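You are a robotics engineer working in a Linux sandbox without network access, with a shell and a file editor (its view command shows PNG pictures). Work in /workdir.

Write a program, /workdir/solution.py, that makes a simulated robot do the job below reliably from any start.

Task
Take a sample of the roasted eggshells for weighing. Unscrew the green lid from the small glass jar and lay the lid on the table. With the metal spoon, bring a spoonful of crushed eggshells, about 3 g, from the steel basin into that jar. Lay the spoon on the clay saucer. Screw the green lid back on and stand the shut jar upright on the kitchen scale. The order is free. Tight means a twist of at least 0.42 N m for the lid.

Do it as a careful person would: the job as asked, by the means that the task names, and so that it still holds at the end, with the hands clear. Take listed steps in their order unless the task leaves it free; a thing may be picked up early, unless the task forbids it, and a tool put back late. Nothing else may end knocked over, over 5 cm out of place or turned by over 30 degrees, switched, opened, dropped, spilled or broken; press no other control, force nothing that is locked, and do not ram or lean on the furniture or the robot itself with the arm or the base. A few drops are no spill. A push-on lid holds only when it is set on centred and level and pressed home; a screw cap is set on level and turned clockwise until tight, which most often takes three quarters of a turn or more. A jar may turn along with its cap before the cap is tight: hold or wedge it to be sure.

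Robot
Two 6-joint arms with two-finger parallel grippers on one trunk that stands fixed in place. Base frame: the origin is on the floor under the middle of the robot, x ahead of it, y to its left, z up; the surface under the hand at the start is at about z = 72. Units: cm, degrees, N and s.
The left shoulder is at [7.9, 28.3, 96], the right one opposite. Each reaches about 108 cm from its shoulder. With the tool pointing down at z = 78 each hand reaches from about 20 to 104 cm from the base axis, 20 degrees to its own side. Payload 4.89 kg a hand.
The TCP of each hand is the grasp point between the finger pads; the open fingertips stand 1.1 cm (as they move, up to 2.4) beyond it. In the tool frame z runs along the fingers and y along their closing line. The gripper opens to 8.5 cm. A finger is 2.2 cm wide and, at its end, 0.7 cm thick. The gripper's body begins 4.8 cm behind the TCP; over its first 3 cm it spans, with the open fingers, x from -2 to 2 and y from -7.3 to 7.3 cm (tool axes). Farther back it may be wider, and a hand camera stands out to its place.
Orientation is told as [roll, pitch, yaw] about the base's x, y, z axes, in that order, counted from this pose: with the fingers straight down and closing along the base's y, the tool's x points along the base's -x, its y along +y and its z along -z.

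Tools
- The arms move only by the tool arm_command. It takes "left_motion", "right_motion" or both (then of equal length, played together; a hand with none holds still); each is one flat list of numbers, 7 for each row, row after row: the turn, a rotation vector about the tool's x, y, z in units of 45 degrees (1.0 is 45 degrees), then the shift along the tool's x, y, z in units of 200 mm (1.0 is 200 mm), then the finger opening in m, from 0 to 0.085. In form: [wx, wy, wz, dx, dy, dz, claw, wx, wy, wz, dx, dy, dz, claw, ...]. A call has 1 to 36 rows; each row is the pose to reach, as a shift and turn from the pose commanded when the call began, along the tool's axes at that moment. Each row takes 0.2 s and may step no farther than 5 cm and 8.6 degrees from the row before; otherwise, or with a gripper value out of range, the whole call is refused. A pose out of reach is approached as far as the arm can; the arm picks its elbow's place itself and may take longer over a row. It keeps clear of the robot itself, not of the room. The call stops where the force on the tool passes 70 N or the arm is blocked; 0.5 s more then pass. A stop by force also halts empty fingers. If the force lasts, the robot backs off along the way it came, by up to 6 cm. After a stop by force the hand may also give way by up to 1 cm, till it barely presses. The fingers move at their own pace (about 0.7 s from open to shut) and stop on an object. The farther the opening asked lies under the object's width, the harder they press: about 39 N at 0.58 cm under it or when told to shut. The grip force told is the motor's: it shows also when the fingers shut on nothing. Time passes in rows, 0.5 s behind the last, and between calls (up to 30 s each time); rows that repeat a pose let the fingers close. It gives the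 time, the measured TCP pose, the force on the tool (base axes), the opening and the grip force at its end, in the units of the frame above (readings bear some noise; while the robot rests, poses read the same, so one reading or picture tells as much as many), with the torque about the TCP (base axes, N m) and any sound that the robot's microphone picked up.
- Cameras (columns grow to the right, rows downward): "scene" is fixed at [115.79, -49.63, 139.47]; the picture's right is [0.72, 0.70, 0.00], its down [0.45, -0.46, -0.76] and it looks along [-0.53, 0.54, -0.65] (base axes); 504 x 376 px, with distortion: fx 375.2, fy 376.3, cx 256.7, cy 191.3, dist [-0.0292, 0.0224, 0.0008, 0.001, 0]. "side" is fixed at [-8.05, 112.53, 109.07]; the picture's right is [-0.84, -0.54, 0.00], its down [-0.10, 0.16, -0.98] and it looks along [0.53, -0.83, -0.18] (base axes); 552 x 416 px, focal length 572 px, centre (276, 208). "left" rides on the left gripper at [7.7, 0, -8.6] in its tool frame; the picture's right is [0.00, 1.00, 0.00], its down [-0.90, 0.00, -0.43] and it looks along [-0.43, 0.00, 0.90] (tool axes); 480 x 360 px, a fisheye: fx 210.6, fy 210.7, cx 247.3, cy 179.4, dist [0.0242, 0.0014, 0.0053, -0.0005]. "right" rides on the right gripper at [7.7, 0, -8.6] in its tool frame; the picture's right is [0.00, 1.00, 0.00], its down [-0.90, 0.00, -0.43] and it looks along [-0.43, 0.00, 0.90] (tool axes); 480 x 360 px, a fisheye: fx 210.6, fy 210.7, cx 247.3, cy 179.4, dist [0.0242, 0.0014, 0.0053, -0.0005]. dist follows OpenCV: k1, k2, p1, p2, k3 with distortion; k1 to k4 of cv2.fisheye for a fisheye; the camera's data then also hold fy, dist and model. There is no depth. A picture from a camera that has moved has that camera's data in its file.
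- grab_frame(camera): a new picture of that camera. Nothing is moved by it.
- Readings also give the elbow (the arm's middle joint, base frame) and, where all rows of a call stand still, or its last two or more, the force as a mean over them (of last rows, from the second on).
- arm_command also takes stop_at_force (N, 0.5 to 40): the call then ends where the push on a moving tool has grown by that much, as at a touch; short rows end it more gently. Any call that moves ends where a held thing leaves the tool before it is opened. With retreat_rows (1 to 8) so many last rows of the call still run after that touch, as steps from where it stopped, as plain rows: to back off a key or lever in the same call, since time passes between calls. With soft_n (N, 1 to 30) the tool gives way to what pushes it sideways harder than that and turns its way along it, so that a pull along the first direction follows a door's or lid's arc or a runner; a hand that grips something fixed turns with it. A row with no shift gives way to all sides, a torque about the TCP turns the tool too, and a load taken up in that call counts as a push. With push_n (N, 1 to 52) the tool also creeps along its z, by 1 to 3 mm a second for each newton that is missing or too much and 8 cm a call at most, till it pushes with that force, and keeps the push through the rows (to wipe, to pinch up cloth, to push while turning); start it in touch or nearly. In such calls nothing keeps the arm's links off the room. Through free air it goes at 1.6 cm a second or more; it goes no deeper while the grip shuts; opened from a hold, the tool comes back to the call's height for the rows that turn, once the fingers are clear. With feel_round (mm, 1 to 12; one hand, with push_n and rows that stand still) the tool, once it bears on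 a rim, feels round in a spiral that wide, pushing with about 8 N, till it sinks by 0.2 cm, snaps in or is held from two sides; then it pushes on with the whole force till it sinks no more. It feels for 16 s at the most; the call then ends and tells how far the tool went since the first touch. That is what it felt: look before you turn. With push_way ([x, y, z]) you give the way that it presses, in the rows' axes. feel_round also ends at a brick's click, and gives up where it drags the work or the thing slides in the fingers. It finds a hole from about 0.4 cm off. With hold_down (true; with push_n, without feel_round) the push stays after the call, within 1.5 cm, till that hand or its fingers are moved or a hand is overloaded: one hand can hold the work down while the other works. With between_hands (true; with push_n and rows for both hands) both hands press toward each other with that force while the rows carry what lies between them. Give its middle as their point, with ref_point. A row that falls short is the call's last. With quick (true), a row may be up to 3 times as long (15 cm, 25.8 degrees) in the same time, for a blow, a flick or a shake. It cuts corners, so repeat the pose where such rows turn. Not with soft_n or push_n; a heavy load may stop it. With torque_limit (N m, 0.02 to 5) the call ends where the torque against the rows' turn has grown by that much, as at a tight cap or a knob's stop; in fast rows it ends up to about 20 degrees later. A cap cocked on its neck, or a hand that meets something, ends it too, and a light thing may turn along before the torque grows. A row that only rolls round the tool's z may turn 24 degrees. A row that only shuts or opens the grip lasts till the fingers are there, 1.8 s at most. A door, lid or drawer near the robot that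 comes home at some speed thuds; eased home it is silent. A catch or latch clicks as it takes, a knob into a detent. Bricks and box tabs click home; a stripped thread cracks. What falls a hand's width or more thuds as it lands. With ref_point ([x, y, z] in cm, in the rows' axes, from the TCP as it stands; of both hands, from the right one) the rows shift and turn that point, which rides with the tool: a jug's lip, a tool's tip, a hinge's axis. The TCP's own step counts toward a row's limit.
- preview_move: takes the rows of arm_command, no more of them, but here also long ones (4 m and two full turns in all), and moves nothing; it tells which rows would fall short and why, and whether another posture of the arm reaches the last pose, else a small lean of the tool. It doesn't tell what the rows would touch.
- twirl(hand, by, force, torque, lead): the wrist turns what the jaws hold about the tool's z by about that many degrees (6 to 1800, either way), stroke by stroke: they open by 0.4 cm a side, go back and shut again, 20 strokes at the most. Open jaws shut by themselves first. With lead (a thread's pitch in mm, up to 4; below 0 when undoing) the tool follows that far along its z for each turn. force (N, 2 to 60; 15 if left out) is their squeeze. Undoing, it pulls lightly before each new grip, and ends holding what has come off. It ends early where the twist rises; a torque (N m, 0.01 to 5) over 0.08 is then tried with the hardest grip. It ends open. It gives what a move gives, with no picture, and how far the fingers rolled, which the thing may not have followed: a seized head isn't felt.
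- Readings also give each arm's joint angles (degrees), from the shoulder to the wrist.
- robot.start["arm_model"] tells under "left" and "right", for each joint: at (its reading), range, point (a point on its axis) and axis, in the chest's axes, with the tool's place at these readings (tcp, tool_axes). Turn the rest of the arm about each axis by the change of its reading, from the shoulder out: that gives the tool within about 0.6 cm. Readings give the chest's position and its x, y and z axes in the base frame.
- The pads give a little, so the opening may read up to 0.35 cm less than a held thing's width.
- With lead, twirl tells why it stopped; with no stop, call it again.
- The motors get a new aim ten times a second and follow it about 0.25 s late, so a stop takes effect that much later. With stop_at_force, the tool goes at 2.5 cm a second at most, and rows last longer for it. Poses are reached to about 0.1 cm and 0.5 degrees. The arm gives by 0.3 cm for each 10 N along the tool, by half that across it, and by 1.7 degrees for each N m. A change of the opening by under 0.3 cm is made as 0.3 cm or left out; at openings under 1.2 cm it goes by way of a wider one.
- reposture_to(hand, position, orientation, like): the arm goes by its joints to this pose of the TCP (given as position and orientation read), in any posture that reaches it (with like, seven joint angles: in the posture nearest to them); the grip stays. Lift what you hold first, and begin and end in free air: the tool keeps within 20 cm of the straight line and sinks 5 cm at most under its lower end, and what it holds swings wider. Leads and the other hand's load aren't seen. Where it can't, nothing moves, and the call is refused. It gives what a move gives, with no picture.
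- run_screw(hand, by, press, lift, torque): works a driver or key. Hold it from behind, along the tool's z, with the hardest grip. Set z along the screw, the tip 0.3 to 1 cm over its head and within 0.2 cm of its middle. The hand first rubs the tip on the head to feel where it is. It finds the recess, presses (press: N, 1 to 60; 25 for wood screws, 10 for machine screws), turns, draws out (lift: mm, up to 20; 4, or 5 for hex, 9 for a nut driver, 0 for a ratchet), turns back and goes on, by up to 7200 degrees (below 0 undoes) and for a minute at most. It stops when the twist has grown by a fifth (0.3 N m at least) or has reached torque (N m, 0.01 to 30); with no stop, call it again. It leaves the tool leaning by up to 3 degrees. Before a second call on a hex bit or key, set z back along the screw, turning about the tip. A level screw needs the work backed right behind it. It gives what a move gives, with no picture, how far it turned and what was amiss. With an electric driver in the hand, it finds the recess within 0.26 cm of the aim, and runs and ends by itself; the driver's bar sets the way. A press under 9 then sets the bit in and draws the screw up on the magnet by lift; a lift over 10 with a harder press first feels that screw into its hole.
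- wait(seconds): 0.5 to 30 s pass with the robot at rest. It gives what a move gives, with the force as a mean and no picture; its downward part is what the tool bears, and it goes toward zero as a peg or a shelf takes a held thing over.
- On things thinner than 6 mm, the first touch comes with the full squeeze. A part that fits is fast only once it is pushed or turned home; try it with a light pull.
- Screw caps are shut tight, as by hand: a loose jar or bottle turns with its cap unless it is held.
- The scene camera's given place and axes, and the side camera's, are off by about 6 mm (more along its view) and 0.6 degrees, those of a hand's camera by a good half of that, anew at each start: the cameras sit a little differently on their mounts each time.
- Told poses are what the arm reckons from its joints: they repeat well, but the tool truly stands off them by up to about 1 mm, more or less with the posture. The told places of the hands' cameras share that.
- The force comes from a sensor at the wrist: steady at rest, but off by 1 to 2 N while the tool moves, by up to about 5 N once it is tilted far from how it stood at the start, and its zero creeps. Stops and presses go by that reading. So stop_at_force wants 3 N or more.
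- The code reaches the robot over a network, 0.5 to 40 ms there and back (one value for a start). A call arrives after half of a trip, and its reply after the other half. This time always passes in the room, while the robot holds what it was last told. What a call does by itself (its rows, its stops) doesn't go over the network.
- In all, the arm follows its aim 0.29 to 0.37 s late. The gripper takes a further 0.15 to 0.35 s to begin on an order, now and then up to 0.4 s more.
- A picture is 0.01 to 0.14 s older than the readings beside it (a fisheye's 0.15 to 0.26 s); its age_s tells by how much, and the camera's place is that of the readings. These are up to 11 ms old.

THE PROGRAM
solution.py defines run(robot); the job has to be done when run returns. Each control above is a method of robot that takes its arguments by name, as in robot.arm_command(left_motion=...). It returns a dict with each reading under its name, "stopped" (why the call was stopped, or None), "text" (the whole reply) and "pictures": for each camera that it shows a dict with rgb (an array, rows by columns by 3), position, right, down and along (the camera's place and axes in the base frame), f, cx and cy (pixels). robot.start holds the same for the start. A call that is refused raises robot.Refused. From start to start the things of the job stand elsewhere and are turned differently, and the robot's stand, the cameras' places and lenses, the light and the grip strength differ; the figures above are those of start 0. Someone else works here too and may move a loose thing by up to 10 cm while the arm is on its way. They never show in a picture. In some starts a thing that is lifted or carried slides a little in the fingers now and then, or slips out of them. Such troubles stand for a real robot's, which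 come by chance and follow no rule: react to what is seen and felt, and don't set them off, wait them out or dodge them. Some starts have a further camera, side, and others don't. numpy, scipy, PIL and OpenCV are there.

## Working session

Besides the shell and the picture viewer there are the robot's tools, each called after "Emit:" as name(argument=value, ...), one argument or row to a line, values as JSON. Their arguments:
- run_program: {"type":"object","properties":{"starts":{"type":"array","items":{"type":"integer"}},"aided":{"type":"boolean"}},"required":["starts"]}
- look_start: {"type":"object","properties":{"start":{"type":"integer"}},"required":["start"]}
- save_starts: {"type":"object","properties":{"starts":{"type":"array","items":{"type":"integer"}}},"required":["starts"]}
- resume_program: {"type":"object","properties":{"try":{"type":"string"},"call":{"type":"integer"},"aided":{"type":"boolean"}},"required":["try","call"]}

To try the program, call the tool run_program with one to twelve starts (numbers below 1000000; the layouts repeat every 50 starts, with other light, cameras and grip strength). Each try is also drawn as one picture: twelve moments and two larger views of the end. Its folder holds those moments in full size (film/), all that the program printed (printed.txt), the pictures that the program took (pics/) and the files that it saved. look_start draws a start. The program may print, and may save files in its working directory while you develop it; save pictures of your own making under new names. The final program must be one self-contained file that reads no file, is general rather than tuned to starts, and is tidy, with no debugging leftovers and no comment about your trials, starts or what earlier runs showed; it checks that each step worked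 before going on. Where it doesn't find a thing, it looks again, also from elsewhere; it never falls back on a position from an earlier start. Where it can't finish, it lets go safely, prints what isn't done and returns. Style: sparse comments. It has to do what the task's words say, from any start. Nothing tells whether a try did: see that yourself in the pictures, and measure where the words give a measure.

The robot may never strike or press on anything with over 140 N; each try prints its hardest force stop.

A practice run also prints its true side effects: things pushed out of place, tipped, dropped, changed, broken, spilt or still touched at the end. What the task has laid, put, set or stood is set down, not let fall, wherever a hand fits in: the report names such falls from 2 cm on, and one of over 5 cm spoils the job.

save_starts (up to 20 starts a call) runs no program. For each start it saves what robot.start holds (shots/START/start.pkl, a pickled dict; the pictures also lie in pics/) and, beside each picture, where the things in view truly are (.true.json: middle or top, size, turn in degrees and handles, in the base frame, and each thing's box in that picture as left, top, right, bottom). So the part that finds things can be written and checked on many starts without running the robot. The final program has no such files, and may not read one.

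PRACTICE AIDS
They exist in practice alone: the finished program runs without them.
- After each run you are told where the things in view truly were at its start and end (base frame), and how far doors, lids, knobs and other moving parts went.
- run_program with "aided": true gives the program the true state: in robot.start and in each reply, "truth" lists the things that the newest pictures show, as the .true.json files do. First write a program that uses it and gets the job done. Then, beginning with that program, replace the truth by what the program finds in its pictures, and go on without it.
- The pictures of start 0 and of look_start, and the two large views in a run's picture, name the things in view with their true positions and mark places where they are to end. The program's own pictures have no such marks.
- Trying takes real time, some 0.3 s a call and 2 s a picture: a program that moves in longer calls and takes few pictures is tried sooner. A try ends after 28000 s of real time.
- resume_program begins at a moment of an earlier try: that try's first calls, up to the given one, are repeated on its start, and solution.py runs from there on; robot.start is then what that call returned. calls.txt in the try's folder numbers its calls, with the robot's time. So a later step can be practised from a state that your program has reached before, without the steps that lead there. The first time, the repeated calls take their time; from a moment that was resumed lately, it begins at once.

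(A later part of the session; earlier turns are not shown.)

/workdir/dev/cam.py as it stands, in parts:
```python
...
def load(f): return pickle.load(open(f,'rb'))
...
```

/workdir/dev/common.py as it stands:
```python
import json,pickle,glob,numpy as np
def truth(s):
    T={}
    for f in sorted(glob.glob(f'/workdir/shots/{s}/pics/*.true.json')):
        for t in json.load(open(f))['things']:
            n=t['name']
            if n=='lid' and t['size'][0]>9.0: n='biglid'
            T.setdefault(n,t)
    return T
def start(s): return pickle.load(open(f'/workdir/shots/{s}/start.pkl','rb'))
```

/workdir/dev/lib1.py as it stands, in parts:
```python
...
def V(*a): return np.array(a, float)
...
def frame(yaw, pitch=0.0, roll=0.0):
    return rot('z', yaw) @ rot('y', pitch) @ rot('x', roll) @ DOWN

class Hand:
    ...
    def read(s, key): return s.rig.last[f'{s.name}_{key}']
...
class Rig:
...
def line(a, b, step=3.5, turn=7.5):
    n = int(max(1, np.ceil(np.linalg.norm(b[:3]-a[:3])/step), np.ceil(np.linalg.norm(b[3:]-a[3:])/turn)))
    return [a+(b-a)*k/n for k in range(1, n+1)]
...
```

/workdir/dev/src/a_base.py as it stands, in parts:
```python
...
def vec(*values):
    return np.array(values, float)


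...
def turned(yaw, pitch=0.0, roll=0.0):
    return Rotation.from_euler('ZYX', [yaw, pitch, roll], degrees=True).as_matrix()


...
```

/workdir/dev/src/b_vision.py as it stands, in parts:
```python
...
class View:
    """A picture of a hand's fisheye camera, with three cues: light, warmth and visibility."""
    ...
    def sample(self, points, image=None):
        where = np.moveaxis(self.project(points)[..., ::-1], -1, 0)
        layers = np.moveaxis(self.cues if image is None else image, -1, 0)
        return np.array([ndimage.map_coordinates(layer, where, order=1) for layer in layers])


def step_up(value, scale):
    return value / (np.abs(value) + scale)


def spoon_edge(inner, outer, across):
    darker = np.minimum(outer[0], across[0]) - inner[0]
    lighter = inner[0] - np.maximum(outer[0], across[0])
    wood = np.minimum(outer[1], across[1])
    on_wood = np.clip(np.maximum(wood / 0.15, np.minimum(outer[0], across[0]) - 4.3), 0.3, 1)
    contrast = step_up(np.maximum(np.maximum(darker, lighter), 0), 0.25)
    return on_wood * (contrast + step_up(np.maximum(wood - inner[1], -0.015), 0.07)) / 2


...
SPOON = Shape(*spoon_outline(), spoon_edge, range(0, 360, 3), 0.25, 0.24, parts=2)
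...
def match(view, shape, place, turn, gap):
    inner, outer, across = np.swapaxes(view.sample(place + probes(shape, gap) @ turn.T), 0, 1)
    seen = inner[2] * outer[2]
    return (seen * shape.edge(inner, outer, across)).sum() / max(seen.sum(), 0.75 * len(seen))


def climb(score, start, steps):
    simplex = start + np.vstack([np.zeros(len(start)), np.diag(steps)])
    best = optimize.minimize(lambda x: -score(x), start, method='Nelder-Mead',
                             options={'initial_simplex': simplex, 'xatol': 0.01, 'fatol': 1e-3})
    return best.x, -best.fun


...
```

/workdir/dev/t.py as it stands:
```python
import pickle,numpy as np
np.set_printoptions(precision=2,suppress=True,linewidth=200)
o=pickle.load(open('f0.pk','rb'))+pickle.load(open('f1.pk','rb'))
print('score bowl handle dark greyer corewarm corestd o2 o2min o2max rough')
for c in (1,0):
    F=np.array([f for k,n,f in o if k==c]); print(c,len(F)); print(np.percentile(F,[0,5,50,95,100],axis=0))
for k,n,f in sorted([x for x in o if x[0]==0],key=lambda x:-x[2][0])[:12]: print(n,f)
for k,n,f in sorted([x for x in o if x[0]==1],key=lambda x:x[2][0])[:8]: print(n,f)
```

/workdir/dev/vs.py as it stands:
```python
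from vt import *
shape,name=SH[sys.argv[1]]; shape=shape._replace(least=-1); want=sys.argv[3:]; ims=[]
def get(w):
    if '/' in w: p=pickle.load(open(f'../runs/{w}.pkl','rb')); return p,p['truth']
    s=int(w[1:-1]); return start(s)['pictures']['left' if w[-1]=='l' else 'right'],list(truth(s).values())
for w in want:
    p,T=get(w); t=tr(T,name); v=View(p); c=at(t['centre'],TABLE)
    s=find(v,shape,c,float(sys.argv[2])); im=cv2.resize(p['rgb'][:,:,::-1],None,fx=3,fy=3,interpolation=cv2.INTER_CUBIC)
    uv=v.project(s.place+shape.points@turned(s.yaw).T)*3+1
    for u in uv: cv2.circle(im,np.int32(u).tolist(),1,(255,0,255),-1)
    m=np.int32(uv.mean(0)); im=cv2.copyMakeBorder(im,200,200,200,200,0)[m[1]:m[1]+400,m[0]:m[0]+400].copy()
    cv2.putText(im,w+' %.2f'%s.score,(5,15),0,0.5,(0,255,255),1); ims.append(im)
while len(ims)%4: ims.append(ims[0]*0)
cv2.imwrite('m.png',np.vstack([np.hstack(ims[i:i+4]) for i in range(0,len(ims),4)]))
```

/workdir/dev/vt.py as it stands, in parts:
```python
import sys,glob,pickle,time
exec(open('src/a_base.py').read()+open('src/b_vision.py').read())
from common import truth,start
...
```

```bash
cd /workdir/dev; python3 - <<'E'
s=open('src/b_vision.py').read()
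s=s.replace("    contrast = step_up(np.maximum(np.maximum(darker, lighter), 0), 0.25)\n","    grey = np.clip((0.45 - inner[1]) / 0.2, 0, 1)\n    contrast = grey * step_up(np.maximum(np.maximum(darker, lighter / 2), 0), 0.25)\n")
open('src/b_vision.py','w').write(s)
E
python3 vfeat.py 0 & python3 vfeat.py 1; wait; python3 t.py | tail -33 | cut -c1-70; python3 vt.py spoon 4 '00[359]*/sp[78]*' x
```

```text
score bowl handle dark greyer corewarm corestd o2 o2min o2max rough
1 68
[[ 0.03  0.04  0.02 -0.83 -0.13 -0.58  0.04  0.05 -0.83  0.28  0.02]
 [ 0.16  0.2   0.11 -0.21  0.03  0.03  0.05  0.14 -0.44  0.36  0.02]
 [ 0.36  0.44  0.32  0.51  0.17  0.15  0.07  0.33  0.14  0.51  0.04]
 [ 0.54  0.59  0.53  0.79  0.3   0.23  0.1   0.46  0.33  0.58  0.06]
 [ 0.57  0.63  0.62  1.07  0.32  0.28  0.34  0.49  0.45  0.66  0.09]]
0 148
[[ 0.1   0.02 -0.02 -2.32 -0.1  -0.51  0.01 -0.04 -0.61  0.22  0.02]
 [ 0.13  0.08  0.06 -0.91 -0.05 -0.03  0.01  0.08 -0.17  0.35  0.03]
 [ 0.17  0.18  0.15 -0.24  0.14  0.1   0.04  0.25  0.    0.48  0.07]
 [ 0.24  0.36  0.32  0.53  0.29  0.35  0.14  0.4   0.22  0.64  0.1 ]
 [ 0.28  0.43  0.4   1.41  0.38  0.54  0.2   0.53  0.45  0.85  0.12]]
s18r[ 70. -48.] [ 0.28  0.41 -0.02 -0.97  0.24  0.09  0.02  0.25  0.02
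s37r[ 70. -43.] [ 0.26  0.43  0.2  -0.93  0.22  0.09  0.02  0.23 -0.  
009_start17/sp88[21. 18.] [0.26 0.26 0.09 0.83 0.21 0.13 0.09 0.28 0.0
007_start64/r2[ 66. -24.] [ 0.25  0.24  0.18 -0.33  0.2   0.08  0.03  
s7r[ 70. -43.] [ 0.25  0.32  0.22 -0.46  0.21  0.07  0.01  0.25  0.05 
s28l[70.  0.] [ 0.25  0.14  0.38 -0.32  0.15  0.09  0.03  0.19  0.02  
s3r[ 70. -43.] [ 0.25  0.27  0.24 -0.54  0.19  0.02  0.02  0.2   0.03 
009_start17/sp78[26. 20.] [0.24 0.36 0.1  1.41 0.2  0.23 0.06 0.36 0.0
s34r[ 65. -38.] [ 0.24  0.31  0.19 -0.65  0.21  0.11  0.01  0.24  0.01
009_start17/sp79[28. 31.] [0.24 0.12 0.21 1.01 0.14 0.26 0.07 0.46 0.1
s16l[31. 36.] [ 0.23  0.16  0.35 -1.11  0.08  0.06  0.03  0.3   0.    
009_start4/sp88[25. 22.] [ 0.23  0.27  0.03  0.01  0.27  0.08  0.03  0
s23r [0.03 0.04 0.02 0.1  0.03 0.28 0.07 0.33 0.21 0.54 0.06]
007_start2/r1 [ 0.06  0.06  0.09  0.03  0.32 -0.58  0.34  0.05 -0.83  
009_start38/r2 [ 0.07  0.15  0.02  0.33  0.2  -0.25  0.3   0.1  -0.82 
007_start75/r2 [0.15 0.33 0.26 0.28 0.27 0.14 0.07 0.4  0.29 0.51 0.07
s19r [0.17 0.21 0.14 0.03 0.21 0.2  0.08 0.46 0.26 0.58 0.05]
s2r [ 0.17  0.2   0.2   0.46 -0.13  0.06  0.17  0.14 -0.82  0.39  0.04
s5l [0.17 0.21 0.17 0.58 0.13 0.16 0.09 0.29 0.18 0.53 0.04]
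007_start2/r2 [ 0.18  0.2   0.22  0.48  0.02  0.14  0.09  0.26 -0.65  
005_start3/sp79 vis 1.00 ang 10 err [ 0.45 -0.14] 0.3 score 0.43 0.3s
005_start3/sp82 vis 1.00 ang 9 err [ 0.62 -0.01] 0.1 score 0.42 0.3s
009_start11/sp78 vis 1.00 ang 3 err [-0.32 -0.08] -0.7 score 0.57 0.3s
009_start11/sp79 vis 1.00 ang 3 err [-0.28 -0.15] -0.9 score 0.54 0.2s
009_start11/sp88 vis 1.00 ang 4 err [-0.11 -0.18] -0.5 score 0.35 0.3s
009_start17/sp78 vis 1.00 ang 2 err [ 0.09 -0.02] -0.8 score 0.57 0.3s
009_start17/sp79 vis 1.00 ang 2 err [ 0.14 -0.04] -0.6 score 0.57 0.3s
009_start17/sp88 vis 1.00 ang 5 err [ 0.26 -0.14] -1.1 score 0.39 0.3s
009_start25/sp78 vis 1.00 ang 3 err [-0.2  -0.61] -1.3 score 0.39 0.3s
009_start25/sp79 vis 0.72 ang 19 err [-0.07 -0.79] -2.0 score 0.37 0.3s
009_start25/sp88 vis 1.00 ang 4 err [-0.01 -0.46] -1.3 score 0.30 0.3s
009_start31/sp78 vis 1.00 ang 3 err [-0.14  0.02] 0.3 score 0.38 0.3s
009_start31/sp79 vis 1.00 ang 3 err [-0.21  0.02] 0.3 score 0.39 0.3s
009_start31/sp88 vis 1.00 ang 5 err [-0.26  0.04] 0.4 score 0.44 0.2s
009_start38/sp78 vis 1.00 ang 3 err [0.22 0.1 ] 0.1 score 0.53 0.2s
009_start38/sp79 vis 1.00 ang 3 err [0.26 0.14] 0.4 score 0.56 0.3s
009_start38/sp88 vis 1.00 ang 4 err [0.2  0.22] 1.4 score 0.38 0.3s
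009_start4/sp78 vis 1.00 ang 3 err [ 0.12 -0.12] -0.6 score 0.49 0.3s
009_start4/sp79 vis 1.00 ang 2 err [ 0.11 -0.15] -0.6 score 0.54 0.3s
009_start4/sp88 vis 1.00 ang 5 err [ 0.15 -0.13] -0.6 score 0.34 0.3s
20 ok 20 score pct [0.3  0.35 0.43 0.57] err [0.28 0.62]
```

```bash
cd /workdir/dev; ls ../runs/003_start28/*.pkl ../runs/004_start28/*.pkl ../runs/005_start3/*.pkl ../runs/006_start3/*.pkl| sed 's/.*runs.//;s/.pkl//' | tr '\n' ' '; python3 vt.py lid 4 '00[34578]*/[!rlabcde]*' x;  python3 vt.py loose 4 '005*/lid_table' x
```

```text
003_start28/heap_a 003_start28/heap_b 003_start28/heap_side 003_start28/jar_held 003_start28/jar_side 003_start28/jar_top 003_start28/jar_top2 003_start28/scene 003_start28/side 003_start28/spoon_side 003_start28/spoon_top 004_start28/s1 004_start28/s2 004_start28/s3 004_start28/side_a 004_start28/side_b 004_start28/top_a 005_start3/jar_open 005_start3/lid_held 005_start3/lid_table 005_start3/side1 005_start3/sp0 005_start3/sp79 005_start3/sp82 005_start3/sp_grip 005_start3/sp_held 005_start3/sp_pre 006_start3/end 006_start3/jar_r 006_start3/k0 006_start3/k1 006_start3/k2 006_start3/k3 006_start3/k4 006_start3/p0 006_start3/p1 006_start3/p2 006_start3/p3 006_start3/p4 006_start3/side1 003_start28/jar_held vis 1.00 ang 34 err [ 1.06 -1.15] 0.0 score 0.23 0.0s
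003_start28/jar_top vis 1.00 ang 26 err [-0.42 -0.11] 0.0 score 0.77 0.0s
003_start28/jar_top2 vis 0.88 ang 43 err [-0.41 -0.16] 0.0 score 0.58 0.0s
004_start28/top_a vis 1.00 ang 23 err [0.11 0.32] 0.0 score 0.59 0.0s
005_start3/jar_open vis 1.00 ang 23 err [0.61 0.68] 0.0 score 0.26 0.0s
007_start2/hover vis 1.00 ang 31 err [-0.08  0.39] 0.0 score 0.71 0.0s
008_start3/inside vis 1.00 ang 0 err [0.16 0.08] 0.0 score 0.08 0.0s
008_start3/over vis 1.00 ang 32 err [-0.36  0.55] 0.0 score 0.26 0.0s
008_start3/tight vis 0.99 ang 40 err [ 0.27 -0.61] 0.0 score 0.49 0.0s
9 ok 8 score pct [0.08 0.21 0.54 0.77] err [0.44 0.74]
005_start3/lid_table vis 1.00 ang 21 err [-0.04  0.51] 0.0 score 0.86 0.0s
1 ok 1 score pct [0.86 0.86 0.86 0.86] err [0.51 0.51]
```

```bash
cd /workdir/dev; sed -i 's/fx=3,fy=3/fx=Z,fy=Z/; s/T)\*3+1/T)*Z+(Z-1)\/2/; s/^for w in want:/import os; Z=float(os.environ.get("Z",3))\nfor w in want:/' vs.py; Z=2.2 python3 vs.py lid 4 003_start28/jar_held 003_start28/jar_top 003_start28/jar_top2 004_start28/top_a 007_start2/hover 008_start3/over 008_start3/tight 005_start3/lid_held
```

```text
(no output)
```

View /workdir/dev/m.png

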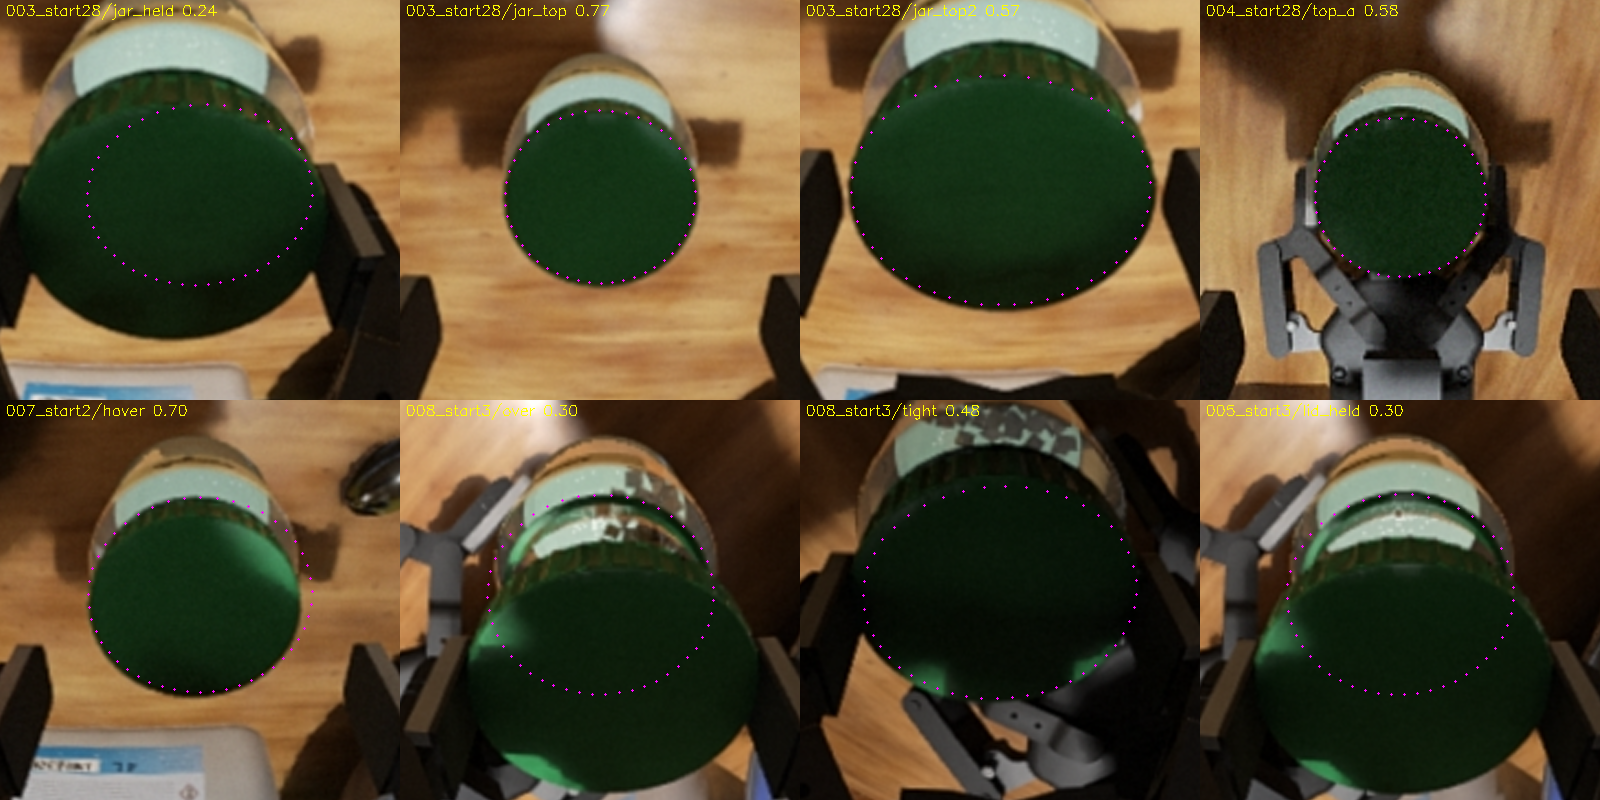

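```bash
cd /workdir/dev; cat > t.py <<'E'
from vt import *
ims=[];ims2=[]
for f in '4/b0 4/b1 4/b2 38/b0 38/b2 17/b0 4/c0 4/c1 4/c2 38/c0 38/c2 17/c0'.split():
    p=pickle.load(open(f'../runs/009_start{f}.pkl','rb')); v=View(p); q=p['pose']['left']
    M=turned(*q[3:])@turned(180,30).T; grip=vec(-3,0,0.9); G=q[:3]+M@vec(0,0,-1.85)
    def place(x):
        T=M@turned(x[3],x[2]); return G+M@vec(x[0],x[1],0)-T@grip,T
    x=np.zeros(4)
    for gap in (0.4,0.2,0.1): x,sc=climb(lambda x:match(v,SPOON,*place(x),gap),x,[gap,gap,gap*10,gap*3])
    o,T=place(x); print(f,x,round(sc,2))
    X,Y=np.meshgrid(np.arange(10,3,-0.025),np.arange(2.5,-2.5,-0.025),indexing='ij')
    im=np.moveaxis(v.sample(o+np.stack([X,Y,X*0+1.25],-1)@T.T,v.rgb),0,-1)
    ims.append(im[...,::-1].astype(np.uint8)); g=im.min(2); top=np.percentile(g[60:240,50:150],99)
    ims2.append(cv2.applyColorMap(np.clip((g/top-0.5)*2*255,0,255).astype(np.uint8),cv2.COLORMAP_TURBO))
cv2.imwrite('m.png',np.vstack([np.hstack(ims[:6]),np.hstack(ims2[:6]),np.hstack(ims[6:]),np.hstack(ims2[6:])]))
E
python3 t.py
```

```text
4/b0 [ 0.6  -0.07  3.64 -0.21] 0.2
4/b1 [ 0.2  -0.05  1.37  0.06] 0.2
4/b2 [ 0.04 -0.06 -3.64  0.03] 0.18
38/b0 [ 0.53 -0.12 -0.64 -0.  ] 0.19
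38/b2 [ 0.05 -0.13  0.23  0.22] 0.2
17/b0 [-0.08 -0.09  1.63  0.09] 0.17
4/c0 [ 0.05 -0.04  0.32 -0.61] 0.33
4/c1 [ 0.33 -0.16  3.01  0.64] 0.33
4/c2 [ 0.21 -0.08 -3.19  0.31] 0.28
38/c0 [ 0.14 -0.24  3.65  0.87] 0.25
38/c2 [ 1.07 -0.13 -1.38  0.35] 0.27
17/c0 [-0.33 -0.13  0.65  0.09] 0.35
```

View /workdir/dev/m.png

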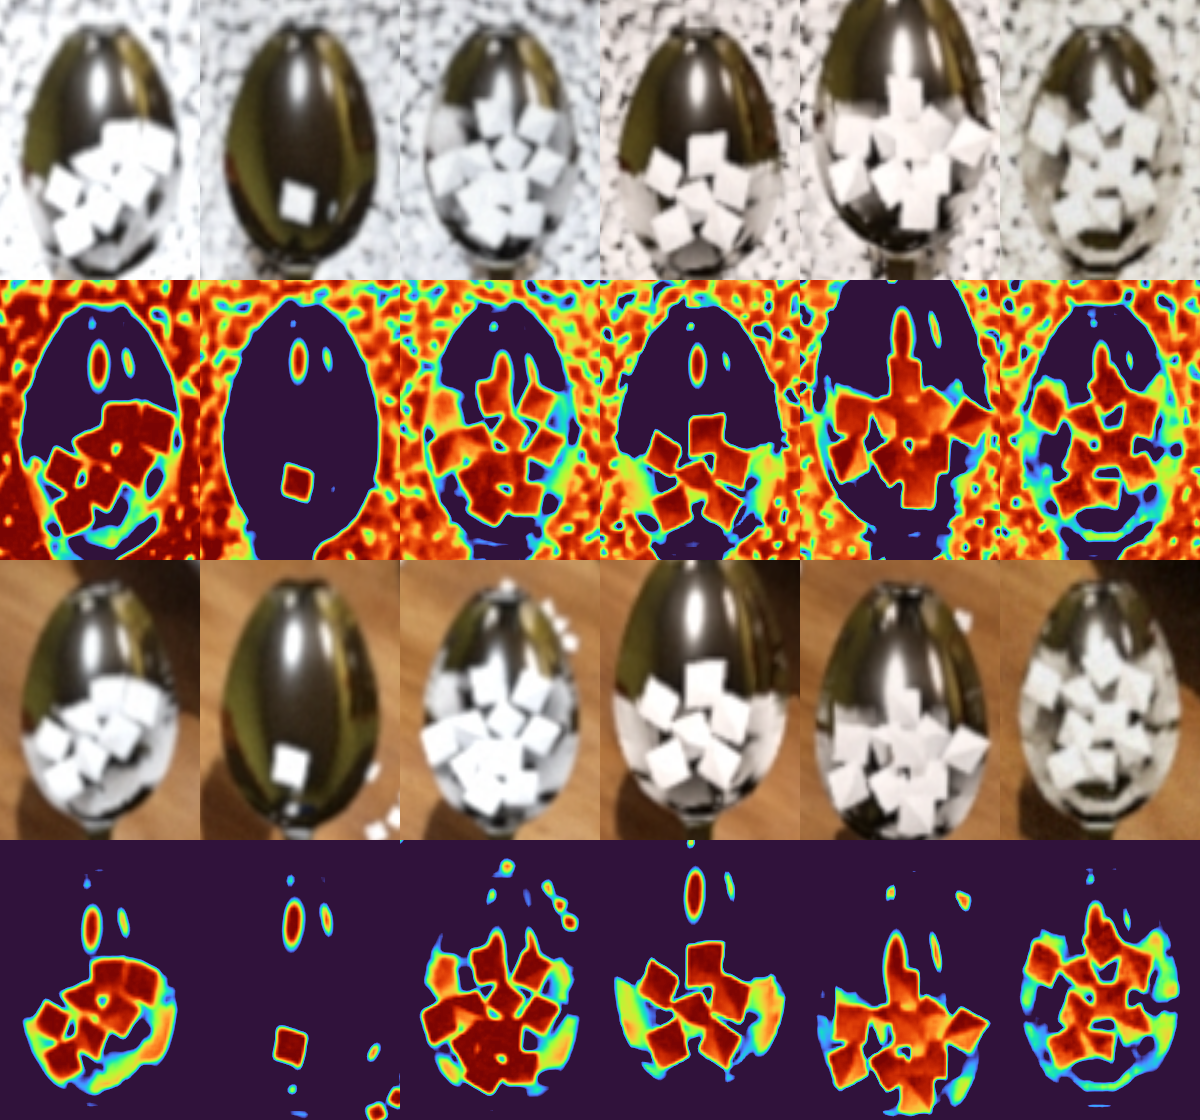

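```bash
cd /workdir/dev; cat > e8.py <<'E'
def run(robot):
    g = Rig(robot); L, R = g.left, g.right
    def pv(*goals):
        path=[]; a=L.aim
        for q in goals: path+=line(a,V(*q),15,40); a=V(*q)
        R0=frame(*L.aim[3:]); rows=[]
        for q in path: rows += [*Rot.from_matrix(R0.T@frame(*q[3:])).as_rotvec()/(np.pi/4), *(R0.T@(q[:3]-L.aim[:3])/20), 0.085]
        r=robot.preview_move(left_motion=[float(x) for x in rows]); return r,len(path)
    for q in ([50,30,75,-100,30,0],[37,41,75,-173,30,0],[45,-60,76,-200,0,0],[57,49,96,-150,-60,0]):
        print(q,pv(q))
    for x in (28,33,38,43):
        for y in (5,25,45):
            o=[]
            for yaw in (-180,-150,-120,-90,0,90,120,150):
                r,n=pv([x,y,90,yaw,30,0],[x,y,75,yaw,30,0]); o.append(r['text'][:28])
            print(x,y,o)
    r=robot.wait(seconds=0.5); print(r)
E
cat lib1.py e8.py > ../solution.py
```

```text
(no output)
```

Emit:
run_program(
  starts=[31],
)

```text
start 31: the program ran to its end; ended at 2 s after 101 calls; force stops 0; side effects: none; picture: runs/010_start31/film.png
truly, at the start (base frame, cm): sample jar middle [57.3, -4.7, 77.4], turned -13.0 degrees; spoon middle [40.0, 41.4, 72.9], turned 7.0 degrees; steel basin middle [80.0, 30.0, 77.3], turned -90.0 degrees; plant saucer middle [37.4, -24.5, 73.4], turned -8.0 degrees; kitchen scale pan top [73.3, -26.5, 73.8], turned -88.0 degrees; blue canister cap middle [80.8, 7.6, 90.7], turned -87.0 degrees; lid middle [57.3, -4.7, 82.4], turned -13.0 degrees; kitchen scale tare button middle [63.1, -32.3, 73.9], slid to -0.0 (shut 0.0, open 0.2); kitchen scale middle [71.5, -26.5, 72.9], turned -88.0 degrees; funnel middle [92.1, 33.6, 84.3], turned -115.0 degrees; hand scoop middle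 [71.5, -43.5, 74.1], turned -4.0 degrees; plastic canister middle [81.2, 0.0, 81.9], turned -87.0 degrees; white bottle cap middle [83.1, 59.3, 109.9], turned -46.0 degrees; lid middle [96.5, -30.0, 88.4], turned -105.0 degrees; big vinegar bottle middle [83.1, 59.3, 91.3], turned -46.0 degrees; measuring jug middle [70.0, -60.0, 79.2], turned -110.0 degrees
truly, at the end (base frame, cm): sample jar middle [57.3, -4.7, 77.4], turned -13.0 degrees; spoon middle [40.0, 41.4, 72.9], turned 7.0 degrees; steel basin middle [80.0, 30.0, 77.3], turned -90.0 degrees; plant saucer middle [37.4, -24.5, 73.4], turned -8.0 degrees; kitchen scale pan top [73.3, -26.5, 73.8], turned -88.0 degrees; blue canister cap middle [80.8, 7.6, 90.7], turned -87.0 degrees; lid middle [57.3, -4.7, 82.4], turned -13.0 degrees; kitchen scale tare button middle [63.1, -32.3, 73.9], slid to -0.0 (shut 0.0, open 0.2); kitchen scale middle [71.5, -26.5, 72.9], turned -88.0 degrees; funnel middle [92.1, 33.6, 84.3], turned -115.0 degrees; hand scoop middle [71.5, -43.5, 74.1], turned -4.0 degrees; plastic canister middle [81.2, 0.0, 81.9], turned -87.0 degrees; white bottle cap middle [83.1, 59.3, 109.9], turned -46.0 degrees; lid middle [96.5, -30.0, 88.4], turned -105.0 degrees; big vinegar bottle middle [83.1, 59.3, 91.3], turned -46.0 degrees; measuring jug middle [70.0, -60.0, 79.2], turned -110.0 degrees
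truly, parts that move: kitchen scale tare button slides from 0 (shut) to 2 (open) mm: -0 at the start, -0 to -0 on the way, -0 at the end
'left hand would fall short: ', 'left hand would fall short: ', 'left hand would fall short: ', 'every row is in reach', 'every row is in reach', 'every row is in reach', 'every row is in reach', 'left hand would fall short: ']
43 5 ['every row is in reach', 'every row is in reach', 'every row is in reach', 'every row is in reach', 'every row is in reach', 'every row is in reach', 'every row is in reach', 'left hand would fall short: ']
43 25 ['every row is in reach', 'every row is in reach', 'every row is in reach', 'every row is in reach', 'every row is in reach', 'every row is in reach', 'every row is in reach', 'every row is in reach']
43 45 ['left hand would fall short: ', 'left hand would fall short: ', 'every row is in reach', 'every row is in reach', 'every row is in reach', 'every row is in reach', 'every row is in reach', 'left hand would fall short: ']
{'stopped': None, 'text': 'time: 2.4\nleft_position: [61.18, 25.1, 103.18]\nleft_orientation: [0.0, 0.0, 0.0]\nleft_contact_force: [0.1, 0.1, -0.2]\nleft_mean force: [0.0, 0.0, 0.0]\nleft_wrist_torque: [-0.01, 0.02, 0.0]\nleft_width: 8.51\nleft_finger_force: 0.0\nleft_joint angles: [3.6, 11.2, 0.0, 94.0, 105.3, 90.0, 3.6]\nleft_elbow: [14.18, 40.8, 137.72]\nright_position: [57.34, -26.11, 105.05]\nright_orientation: [0.0, 0.0, 0.0]\nright_contact_force: [0.0, -0.2, 0.1]\nright_mean force: [-0.01, -0.07, -0.05]\nright_wrist_torque: [0.02, 0.0, 0.0]\nright_width: 8.51\nright_finger_force: 0.1\nright_joint angles: [2.8, 5.3, 0.0, 98.1, 103.4, 90.0, 2.7]\nright_elbow: [9.9, -41.1, 138.3]\nchest position: [-0.0, 0.02, 95.99]\nchest axes: [[1.0, 0.0, 0.0], [0.0, 1.0, 0.0], [0.0, 0.0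, 1.0]]', 'time': 2.4, 'left_position': [61.18, 25.1, 103.18], 'left_orientation': [0.0, 0.0, 0.0], 'left_contact_force': [0.1, 0.1, -0.2], 'left_mean force': [0.0, 0.0, 0.0], 'left_wrist_torque': [-0.01, 0.02, 0.0], 'left_width': 8.51, 'left_finger_force': 0.0, 'left_joint angles': [3.6, 11.2, 0.0, 94.0, 105.3, 90.0, 3.6], 'left_elbow': [14.18, 40.8, 137.72], 'right_position': [57.34, -26.11, 105.05], 'right_orientation': [0.0, 0.0, 0.0], 'right_contact_force': [0.0, -0.2, 0.1], 'right_mean force': [-0.01, -0.07, -0.05], 'right_wrist_torque': [0.02, 0.0, 0.0], 'right_width': 8.51, 'right_finger_force': 0.1, 'right_joint angles': [2.8, 5.3, 0.0, 98.1, 103.4, 90.0, 2.7], 'right_elbow': [9.9, -41.1, 138.3], 'chest position': [-0.0, 0.02, 95.99], 'chest axes': [[1.0, 0.0, 0.0], [0.0, 1.0, 0.0], [0.0, 0.0, 1.0]], 'pictures': {}}
```

```bash
cd /workdir; head -16 runs/010_start31/printed.txt | sed "s/'every row is in reach'/ok/g; s/'left hand would fall short: '/NO/g" | cut -c1-900
```

```text
[50, 30, 75, -100, 30, 0] ({'stopped': None, 'text': ok, ok: '', 'pictures': {}}, 3)
[37, 41, 75, -173, 30, 0] ({'stopped': None, 'text': "left hand would fall short: row 5 (row 5: the arm would meet the robot's body; short by 6.5 cm and 29.0 degrees; no clear posture reaches the last pose from here; it does with the tool turned by [13.0, 2.0, 8.0] degrees about the base axes)", 'left hand would fall short': "row 5 (row 5: the arm would meet the robot's body; short by 6.5 cm and 29.0 degrees; no clear posture reaches the last pose from here; it does with the tool turned by [13.0, 2.0, 8.0] degrees about the base axes)", 'pictures': {}}, 5)
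[45, -60, 76, -200, 0, 0] ({'stopped': None, 'text': 'left hand would fall short: row 4, 5, 6, 7 (row 4: the arm would meet the other arm; short by 8.1 cm and 18.0 degrees; no clear posture reaches the last pose from here)', 'left hand would fall short': 'row 4, 5, 6, 7 (row 4: the arm would meet the other arm; short by 8.1 cm and 18.0 degrees; no clear posture reaches the last pose from here)', 'pictures': {}}, 7)
[57, 49, 96, -150, -60, 0] ({'stopped': None, 'text': ok, ok: '', 'pictures': {}}, 5)
28 5 [ok, ok, ok, ok, ok, ok, ok, NO]
28 25 [NO, NO, ok, ok, ok, NO, NO, NO]
28 45 [NO, NO, NO, NO, ok, NO, NO, NO]
33 5 [ok, ok, ok, ok, ok, ok, ok, NO]
33 25 [NO, ok, ok, ok, ok, NO, NO, NO]
33 45 [NO, NO, NO, NO, ok, ok, NO, NO]
38 5 [ok, ok, ok, ok, ok, ok, ok, NO]
38 25 [NO, ok, ok, ok, ok, ok, NO, NO]
38 45 [NO, NO, NO, ok, ok, ok, ok, NO]
43 5 [ok, ok, ok, ok, ok, ok, ok, NO]
43 25 [ok, ok, ok, ok, ok, ok, ok, ok]
43 45 [NO, NO, ok, ok, ok, ok, ok, NO]
```

```bash
cd /workdir/dev && cat > src/a_base.py <<'E'
"""Spoon a 3 g sample of eggshells into the small jar, shut it and stand it on the scale.

The left hand works the lid and the spoon; the right one steadies the jar and takes it to the scale.
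Lengths are in cm and angles in degrees, in the base frame. A pose is [x, y, z, yaw, pitch, roll].
"""
from collections import namedtuple

import cv2
import numpy as np
from scipy import ndimage
from scipy.spatial.transform import Rotation

TABLE = 72.0
JAR_HEIGHT = 11.1
JAR_TOP = TABLE + JAR_HEIGHT
LID_HEIGHT = 1.5
SCALE_HEIGHT = 1.8
HEAP_TOP, HEAP_SLOPE = TABLE + 14.85, 0.425
CRUISE = JAR_TOP + 5

OPEN = 8.5
LID_WIDTHS = (6.6, 7.5)
HANDLE_WIDTHS = (0.6, 1.3)
SPOON_LEAN = 30.0
SPOON_TIP = np.array([12.45, 0.0, 1.25])
SCOOP_HEADING = 30.0

SAMPLE, LEAST_SAMPLE, MOST_SAMPLE = 3.2, 2.75, 3.65  # g
TIGHT = 0.7  # N m

UP = np.array([0.0, 0.0, 1.0])


def vec(*values):
    return np.array(values, float)


def at(point, z):
    return vec(point[0], point[1], z)


def way(angle):
    return vec(np.cos(np.radians(angle)), np.sin(np.radians(angle)), 0)


def bearing(vector):
    return np.degrees(np.arctan2(vector[1], vector[0]))


def apart(a, b):
    return np.hypot(a[0] - b[0], a[1] - b[1])


def gap_between(first, second):
    """The least level distance between two points or segments."""
    a, b = (np.linspace(ends[0], ends[-1], 30)[:, :2] for ends in map(np.atleast_2d, (first, second)))
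    return np.linalg.norm(a[:, None] - b, axis=-1).min()


def wrap(angle, about=0.0):
    return (angle - about + 180) % 360 - 180 + about


def turned(angles):
    return Rotation.from_euler('ZYX', angles, degrees=True).as_matrix()


def tool_axes(pose):
    return turned(pose[3:]) * [-1, 1, -1]


E
cat > src/b_vision.py <<'E'
# ---------------------------------------------------------------- seeing

# Half the outline of the open gripper in its camera, in focal lengths from the picture's centre.
GRIPPER = np.array([(0, .55), (.3, .57), (.35, .5), (.3, .25), (.33, .13), (.48, .16), (.6, .34),
                    (.8, .35), (1, .66), (1, 1), (0, 1)])

Cues = namedtuple('Cues', 'light warmth seen')
Shape = namedtuple('Shape', 'points normals edge turns cell least parts', defaults=[1])
Sighting = namedtuple('Sighting', 'place yaw score fitted')


class View:
    """A picture from a hand's fisheye camera."""

    def __init__(self, picture, shift=0.0):
        self.rgb = np.asarray(picture['rgb'], np.float32)
        self.position = np.asarray(picture['position'], float) + shift
        self.axes = np.array([picture[key] for key in ('right', 'down', 'along')], float)
        self.focal = vec(picture['f'], picture['fy'])
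        self.centre = vec(picture['cx'], picture['cy'])
        self.lens = [*picture['dist'][3::-1], 1]
        seen = np.zeros(self.rgb.shape[:2], np.float32)
        cv2.circle(seen, self.centre.astype(int).tolist(), int(1.13 * self.focal[0]), 1, -1)
        for side in (-1, 1):
            cv2.fillPoly(seen, [np.int32(self.centre + GRIPPER * [side, 1] * self.focal)], 0)
        smooth = cv2.GaussianBlur(self.rgb, (0, 0), 0.6) + 8
        self.cues = np.dstack([np.log(smooth.mean(2)), np.log(smooth[..., 0] / smooth[..., 1]), seen])

    def project(self, points):
        local = (points - self.position) @ self.axes.T
        radius = np.hypot(local[..., :1], local[..., 1:2]) + 1e-9
        angle = np.arctan2(radius, local[..., 2:])
        return self.centre + self.focal * local[..., :2] / radius * angle * np.polyval(self.lens, angle ** 2)

    def sample(self, image, points):
        where = np.moveaxis(self.project(points)[..., ::-1], -1, 0)
        return np.array([ndimage.map_coordinates(layer, where, order=1) for layer in np.moveaxis(image, -1, 0)])


def soft(value, scale):
    return value / (np.abs(value) + scale)


def ramp(value, low, high):
    return np.clip((value - low) / (high - low), 0, 1)


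def spoon_edge(inner, outer, across):
    dimmest, wood = np.minimum(outer.light, across.light), np.minimum(outer.warmth, across.warmth)
    contrast = np.maximum(dimmest - inner.light, (inner.light - np.maximum(outer.light, across.light)) / 2)
    by_light = ramp(inner.warmth, 0.45, 0.25) * soft(np.maximum(contrast, 0), 0.25)
    by_colour = soft(np.maximum(wood - inner.warmth, -0.015), 0.07)
    return np.clip(np.maximum(wood / 0.15, dimmest - 4.3), 0.3, 1) * (by_light + by_colour) / 2


def steel_edge(inner, outer, across):
    grey = ramp(inner.warmth, 0.55, 0.35) * ramp(inner.warmth, -0.3, -0.15)
    contrast = soft(outer.warmth - inner.warmth, 0.08) + soft(np.abs(outer.light - inner.light), 0.3)
    return np.clip(outer.warmth / 0.12, 0.3, 1) * grey * contrast / 2


def dark_edge(inner, outer, across):
    change = outer.light - inner.light
    return soft(np.maximum(change, -change / 3) + 2 * np.maximum(outer.warmth - inner.warmth, 0), 0.8)


def green_edge(inner, outer, across):
    return ramp(inner.warmth, 0, -0.25) * soft(np.maximum(outer.warmth - inner.warmth, 0), 0.7)


def clay_edge(inner, outer, across):
    return np.clip(outer.warmth / 0.1, 0.3, 1) * soft(inner.warmth - outer.warmth, 0.15)


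def circle(radius, height, count):
    normals = np.array([way(angle) for angle in np.arange(count) * 360 / count])
    return radius * normals + height * UP, normals


def rectangle(length, width, height):
    points, normals = [], []
    for angle, depth, side in zip(range(0, 360, 90), [length, width] * 2, [width, length] * 2):
        for along in np.linspace(2 - side / 2, side / 2 - 2, 10):
            points.append(at(way(angle) * depth / 2 + way(angle + 90) * along, height))
            normals.append(way(angle))
    return np.array(points), np.array(normals)


def spoon_outline():
    """Handle, then bowl, as it lies; the origin is on the table under the place to grip."""
    handle = [(x, np.interp(x, [-6, -4, 0, 5.5], [.5, .55, .48, .29]), np.interp(x, [-6.4, 0, 5], [.2, .9, 1.6]))
              for x in np.linspace(-5.6, 5.4, 11)]
    bowl = [(9.45 - 3 * np.cos(a), 1.92 * np.sin(a) * (1 + 0.1 * np.cos(a)), SPOON_TIP[2])
            for a in np.radians(np.linspace(33, 173, 11))]
    sides = []
    for points in (np.array(handle), np.array(bowl)):
        normals = np.cross(UP, np.gradient(points, axis=0))
        normals /= np.linalg.norm(normals, axis=1, keepdims=True)
        sides += [np.stack([points, normals]) * [1, side, 1] for side in (-1, 1)]
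    return np.concatenate(sides, axis=1)


SPOON = Shape(*spoon_outline(), spoon_edge, range(0, 360, 3), cell=0.25, least=0.24, parts=2)
HELD_SPOON = SPOON._replace(edge=dark_edge)
SCALE = Shape(*rectangle(22, 17, SCALE_HEIGHT), steel_edge, range(-90, 90, 3), cell=0.4, least=0.38)
BASIN = Shape(*circle(17.9, 10.0, 90), steel_edge, [0], cell=0.4, least=0.3)
SAUCER = Shape(*circle(7.45, 2.7, 48), clay_edge, [0], cell=0.35, least=0.28)
LID = Shape(*circle(3.55, 0, 48), green_edge, [0], cell=0.3, least=0.3)


def probes(shape, gap):
    """For each point of the outline: just inside, just outside, and outside on the other side."""
    room = np.abs(shape.points[:, 1:2]) + np.abs(shape.normals[:, :1])
    outer = shape.points + gap * shape.normals
    return np.array([shape.points - np.minimum(gap, room) * shape.normals, outer, outer * [1, -1, 1]])


def match(view, shape, poses, gap):
    points = np.einsum('kij,spj->spki', turned(poses[:, 3:]), probes(shape, gap)) + poses[:, :3]
    inner, outer, across = (Cues(*cues) for cues in np.swapaxes(view.sample(view.cues, points), 0, 1))
    seen = inner.seen * outer.seen
    return (seen * shape.edge(inner, outer, across)).sum(0) / np.maximum(seen.sum(0), 0.75 * len(seen))


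def refine(view, shape, pose, spread):
    """Cross-entropy search for the pose near the given one at which the outline fits best."""
    random = np.random.default_rng(0)
    finest = max(0.1, np.linalg.norm(view.position - pose[:3]) / 170)
    mean, scatter = np.zeros(6), np.eye(6)
    for gap in np.geomspace(max(0.4, finest), finest, 14):
        tries = random.multivariate_normal(mean, scatter, 300)
        scores = match(view, shape, pose + tries * spread, gap) - 0.003 * (tries ** 2).sum(1)
        best = tries[np.argsort(scores)[-40:]]
        mean, scatter = best.mean(0), 0.9 * np.cov(best.T) + 0.2 * scatter
    return pose + mean * spread, scores.max()


def scan(view, shape, around, reach):
    """The best fit of the outline on a grid of places and turns round a point."""
    cell = shape.cell
    half, rim = int(reach / cell), int(np.hypot(*shape.points.T[:2]).max() / cell) + 3
    axis = np.arange(-half - rim, half + rim + 1) * cell
    grid = around + np.stack(np.broadcast_arrays(axis[:, None], axis, 0), -1)
    cues = view.sample(view.cues, grid + shape.points[:, 2].mean() * UP)
    places = grid[rim:-rim, rim:-rim]
    off_robot = places[..., 0] > 25

    def shifted(offset):
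        i, j = rim + np.rint(offset[:2] / cell).astype(int)
        return Cues(*cues[:, i:i + 2 * half + 1, j:j + 2 * half + 1])

    def support(part):
        total = count = 0
        for points in part:
            inner, outer, across = map(shifted, points)
            seen = inner.seen * outer.seen
            total, count = total + seen * shape.edge(inner, outer, across), count + seen
        return np.maximum(total, 0) / np.maximum(count, 0.75 * len(part))

    best, pose = 0, None
    parts = np.array_split(np.swapaxes(probes(shape, 1.5 * cell), 0, 1), shape.parts)
    for yaw in shape.turns:
        supports = [support(part @ turned([yaw, 0, 0]).T) for part in parts]
        scores = off_robot * np.prod(supports, axis=0) ** (1 / shape.parts)
        index = np.unravel_index(scores.argmax(), scores.shape)
        if scores[index] > best:
            best, pose = scores[index], vec(*places[index], yaw, 0, 0)
    return pose, best


def find(view, shape, around, reach):
    pose, score = scan(view, shape, around, reach)
    if score < shape.least:
        return None
    spread = vec(0.4, 0.4, 0.5, 0, 0, 0) if len(shape.turns) == 1 else vec(0.3, 0.3, 0, 2, 0, 0)
    pose, _ = refine(view, shape, pose, spread)
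    ray = pose[:3] + shape.points[:, 2].mean() * UP - view.position
    return Sighting(pose[:3] + ray * (around[2] - pose[2]) / ray[2], pose[3], score, pose[:3])


FLAKE_GRAMS_PER_CM2 = 0.62


def patch(view, pose, middle, size, cell):
    """Local coordinates and colours of a square patch that lies level in a thing's frame."""
    x, y = np.meshgrid(*[np.arange(-size / 2, size / 2, cell)] * 2)
    points = pose[:3] + (middle + np.dstack([x, y, 0 * x])) @ turned(pose[3:]).T
    return x, y, view.sample(view.rgb, points)


def grams_on_spoon(view, pose):
    """Flakes are as white as the heap behind them; their mirror images in the bowl are dimmer."""
    cell = 0.04
    x, y, colour = patch(view, pose, vec(9.45, 0, SPOON_TIP[2]), 8, cell)
    radius = np.hypot(x / 3, y / (1.92 * (1 - x / 30)))
    white = colour.min(0)
    flakes = (white > 0.88 * np.percentile(white[radius > 1.15], 90)) & (radius < 0.95)
    flakes = cv2.morphologyEx(np.uint8(flakes), cv2.MORPH_OPEN, cv2.getStructuringElement(cv2.MORPH_ELLIPSE, (9, 9)))
    return flakes.sum() * cell ** 2 * FLAKE_GRAMS_PER_CM2


def grams_in_jar(view, jar):
    """Flakes, lit or shaded, lack the green of the jar's bottom."""
    cell = 0.05
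    x, y, colour = patch(view, vec(*at(jar, TABLE), 0, 0, 0), 0.8 * UP, 8, cell)
    green = (colour[1] - colour[0])[np.hypot(x, y) < 3.4]
    return (green < np.percentile(green, 70) / 2).sum() * cell ** 2 * FLAKE_GRAMS_PER_CM2


E
cat > src/c_hand.py <<'E'
# ---------------------------------------------------------------- moving

class Setback(Exception):
    """Something went wrong that another try may put right."""


def line(start, end, step=4.0, turn=7.5):
    change = end - start
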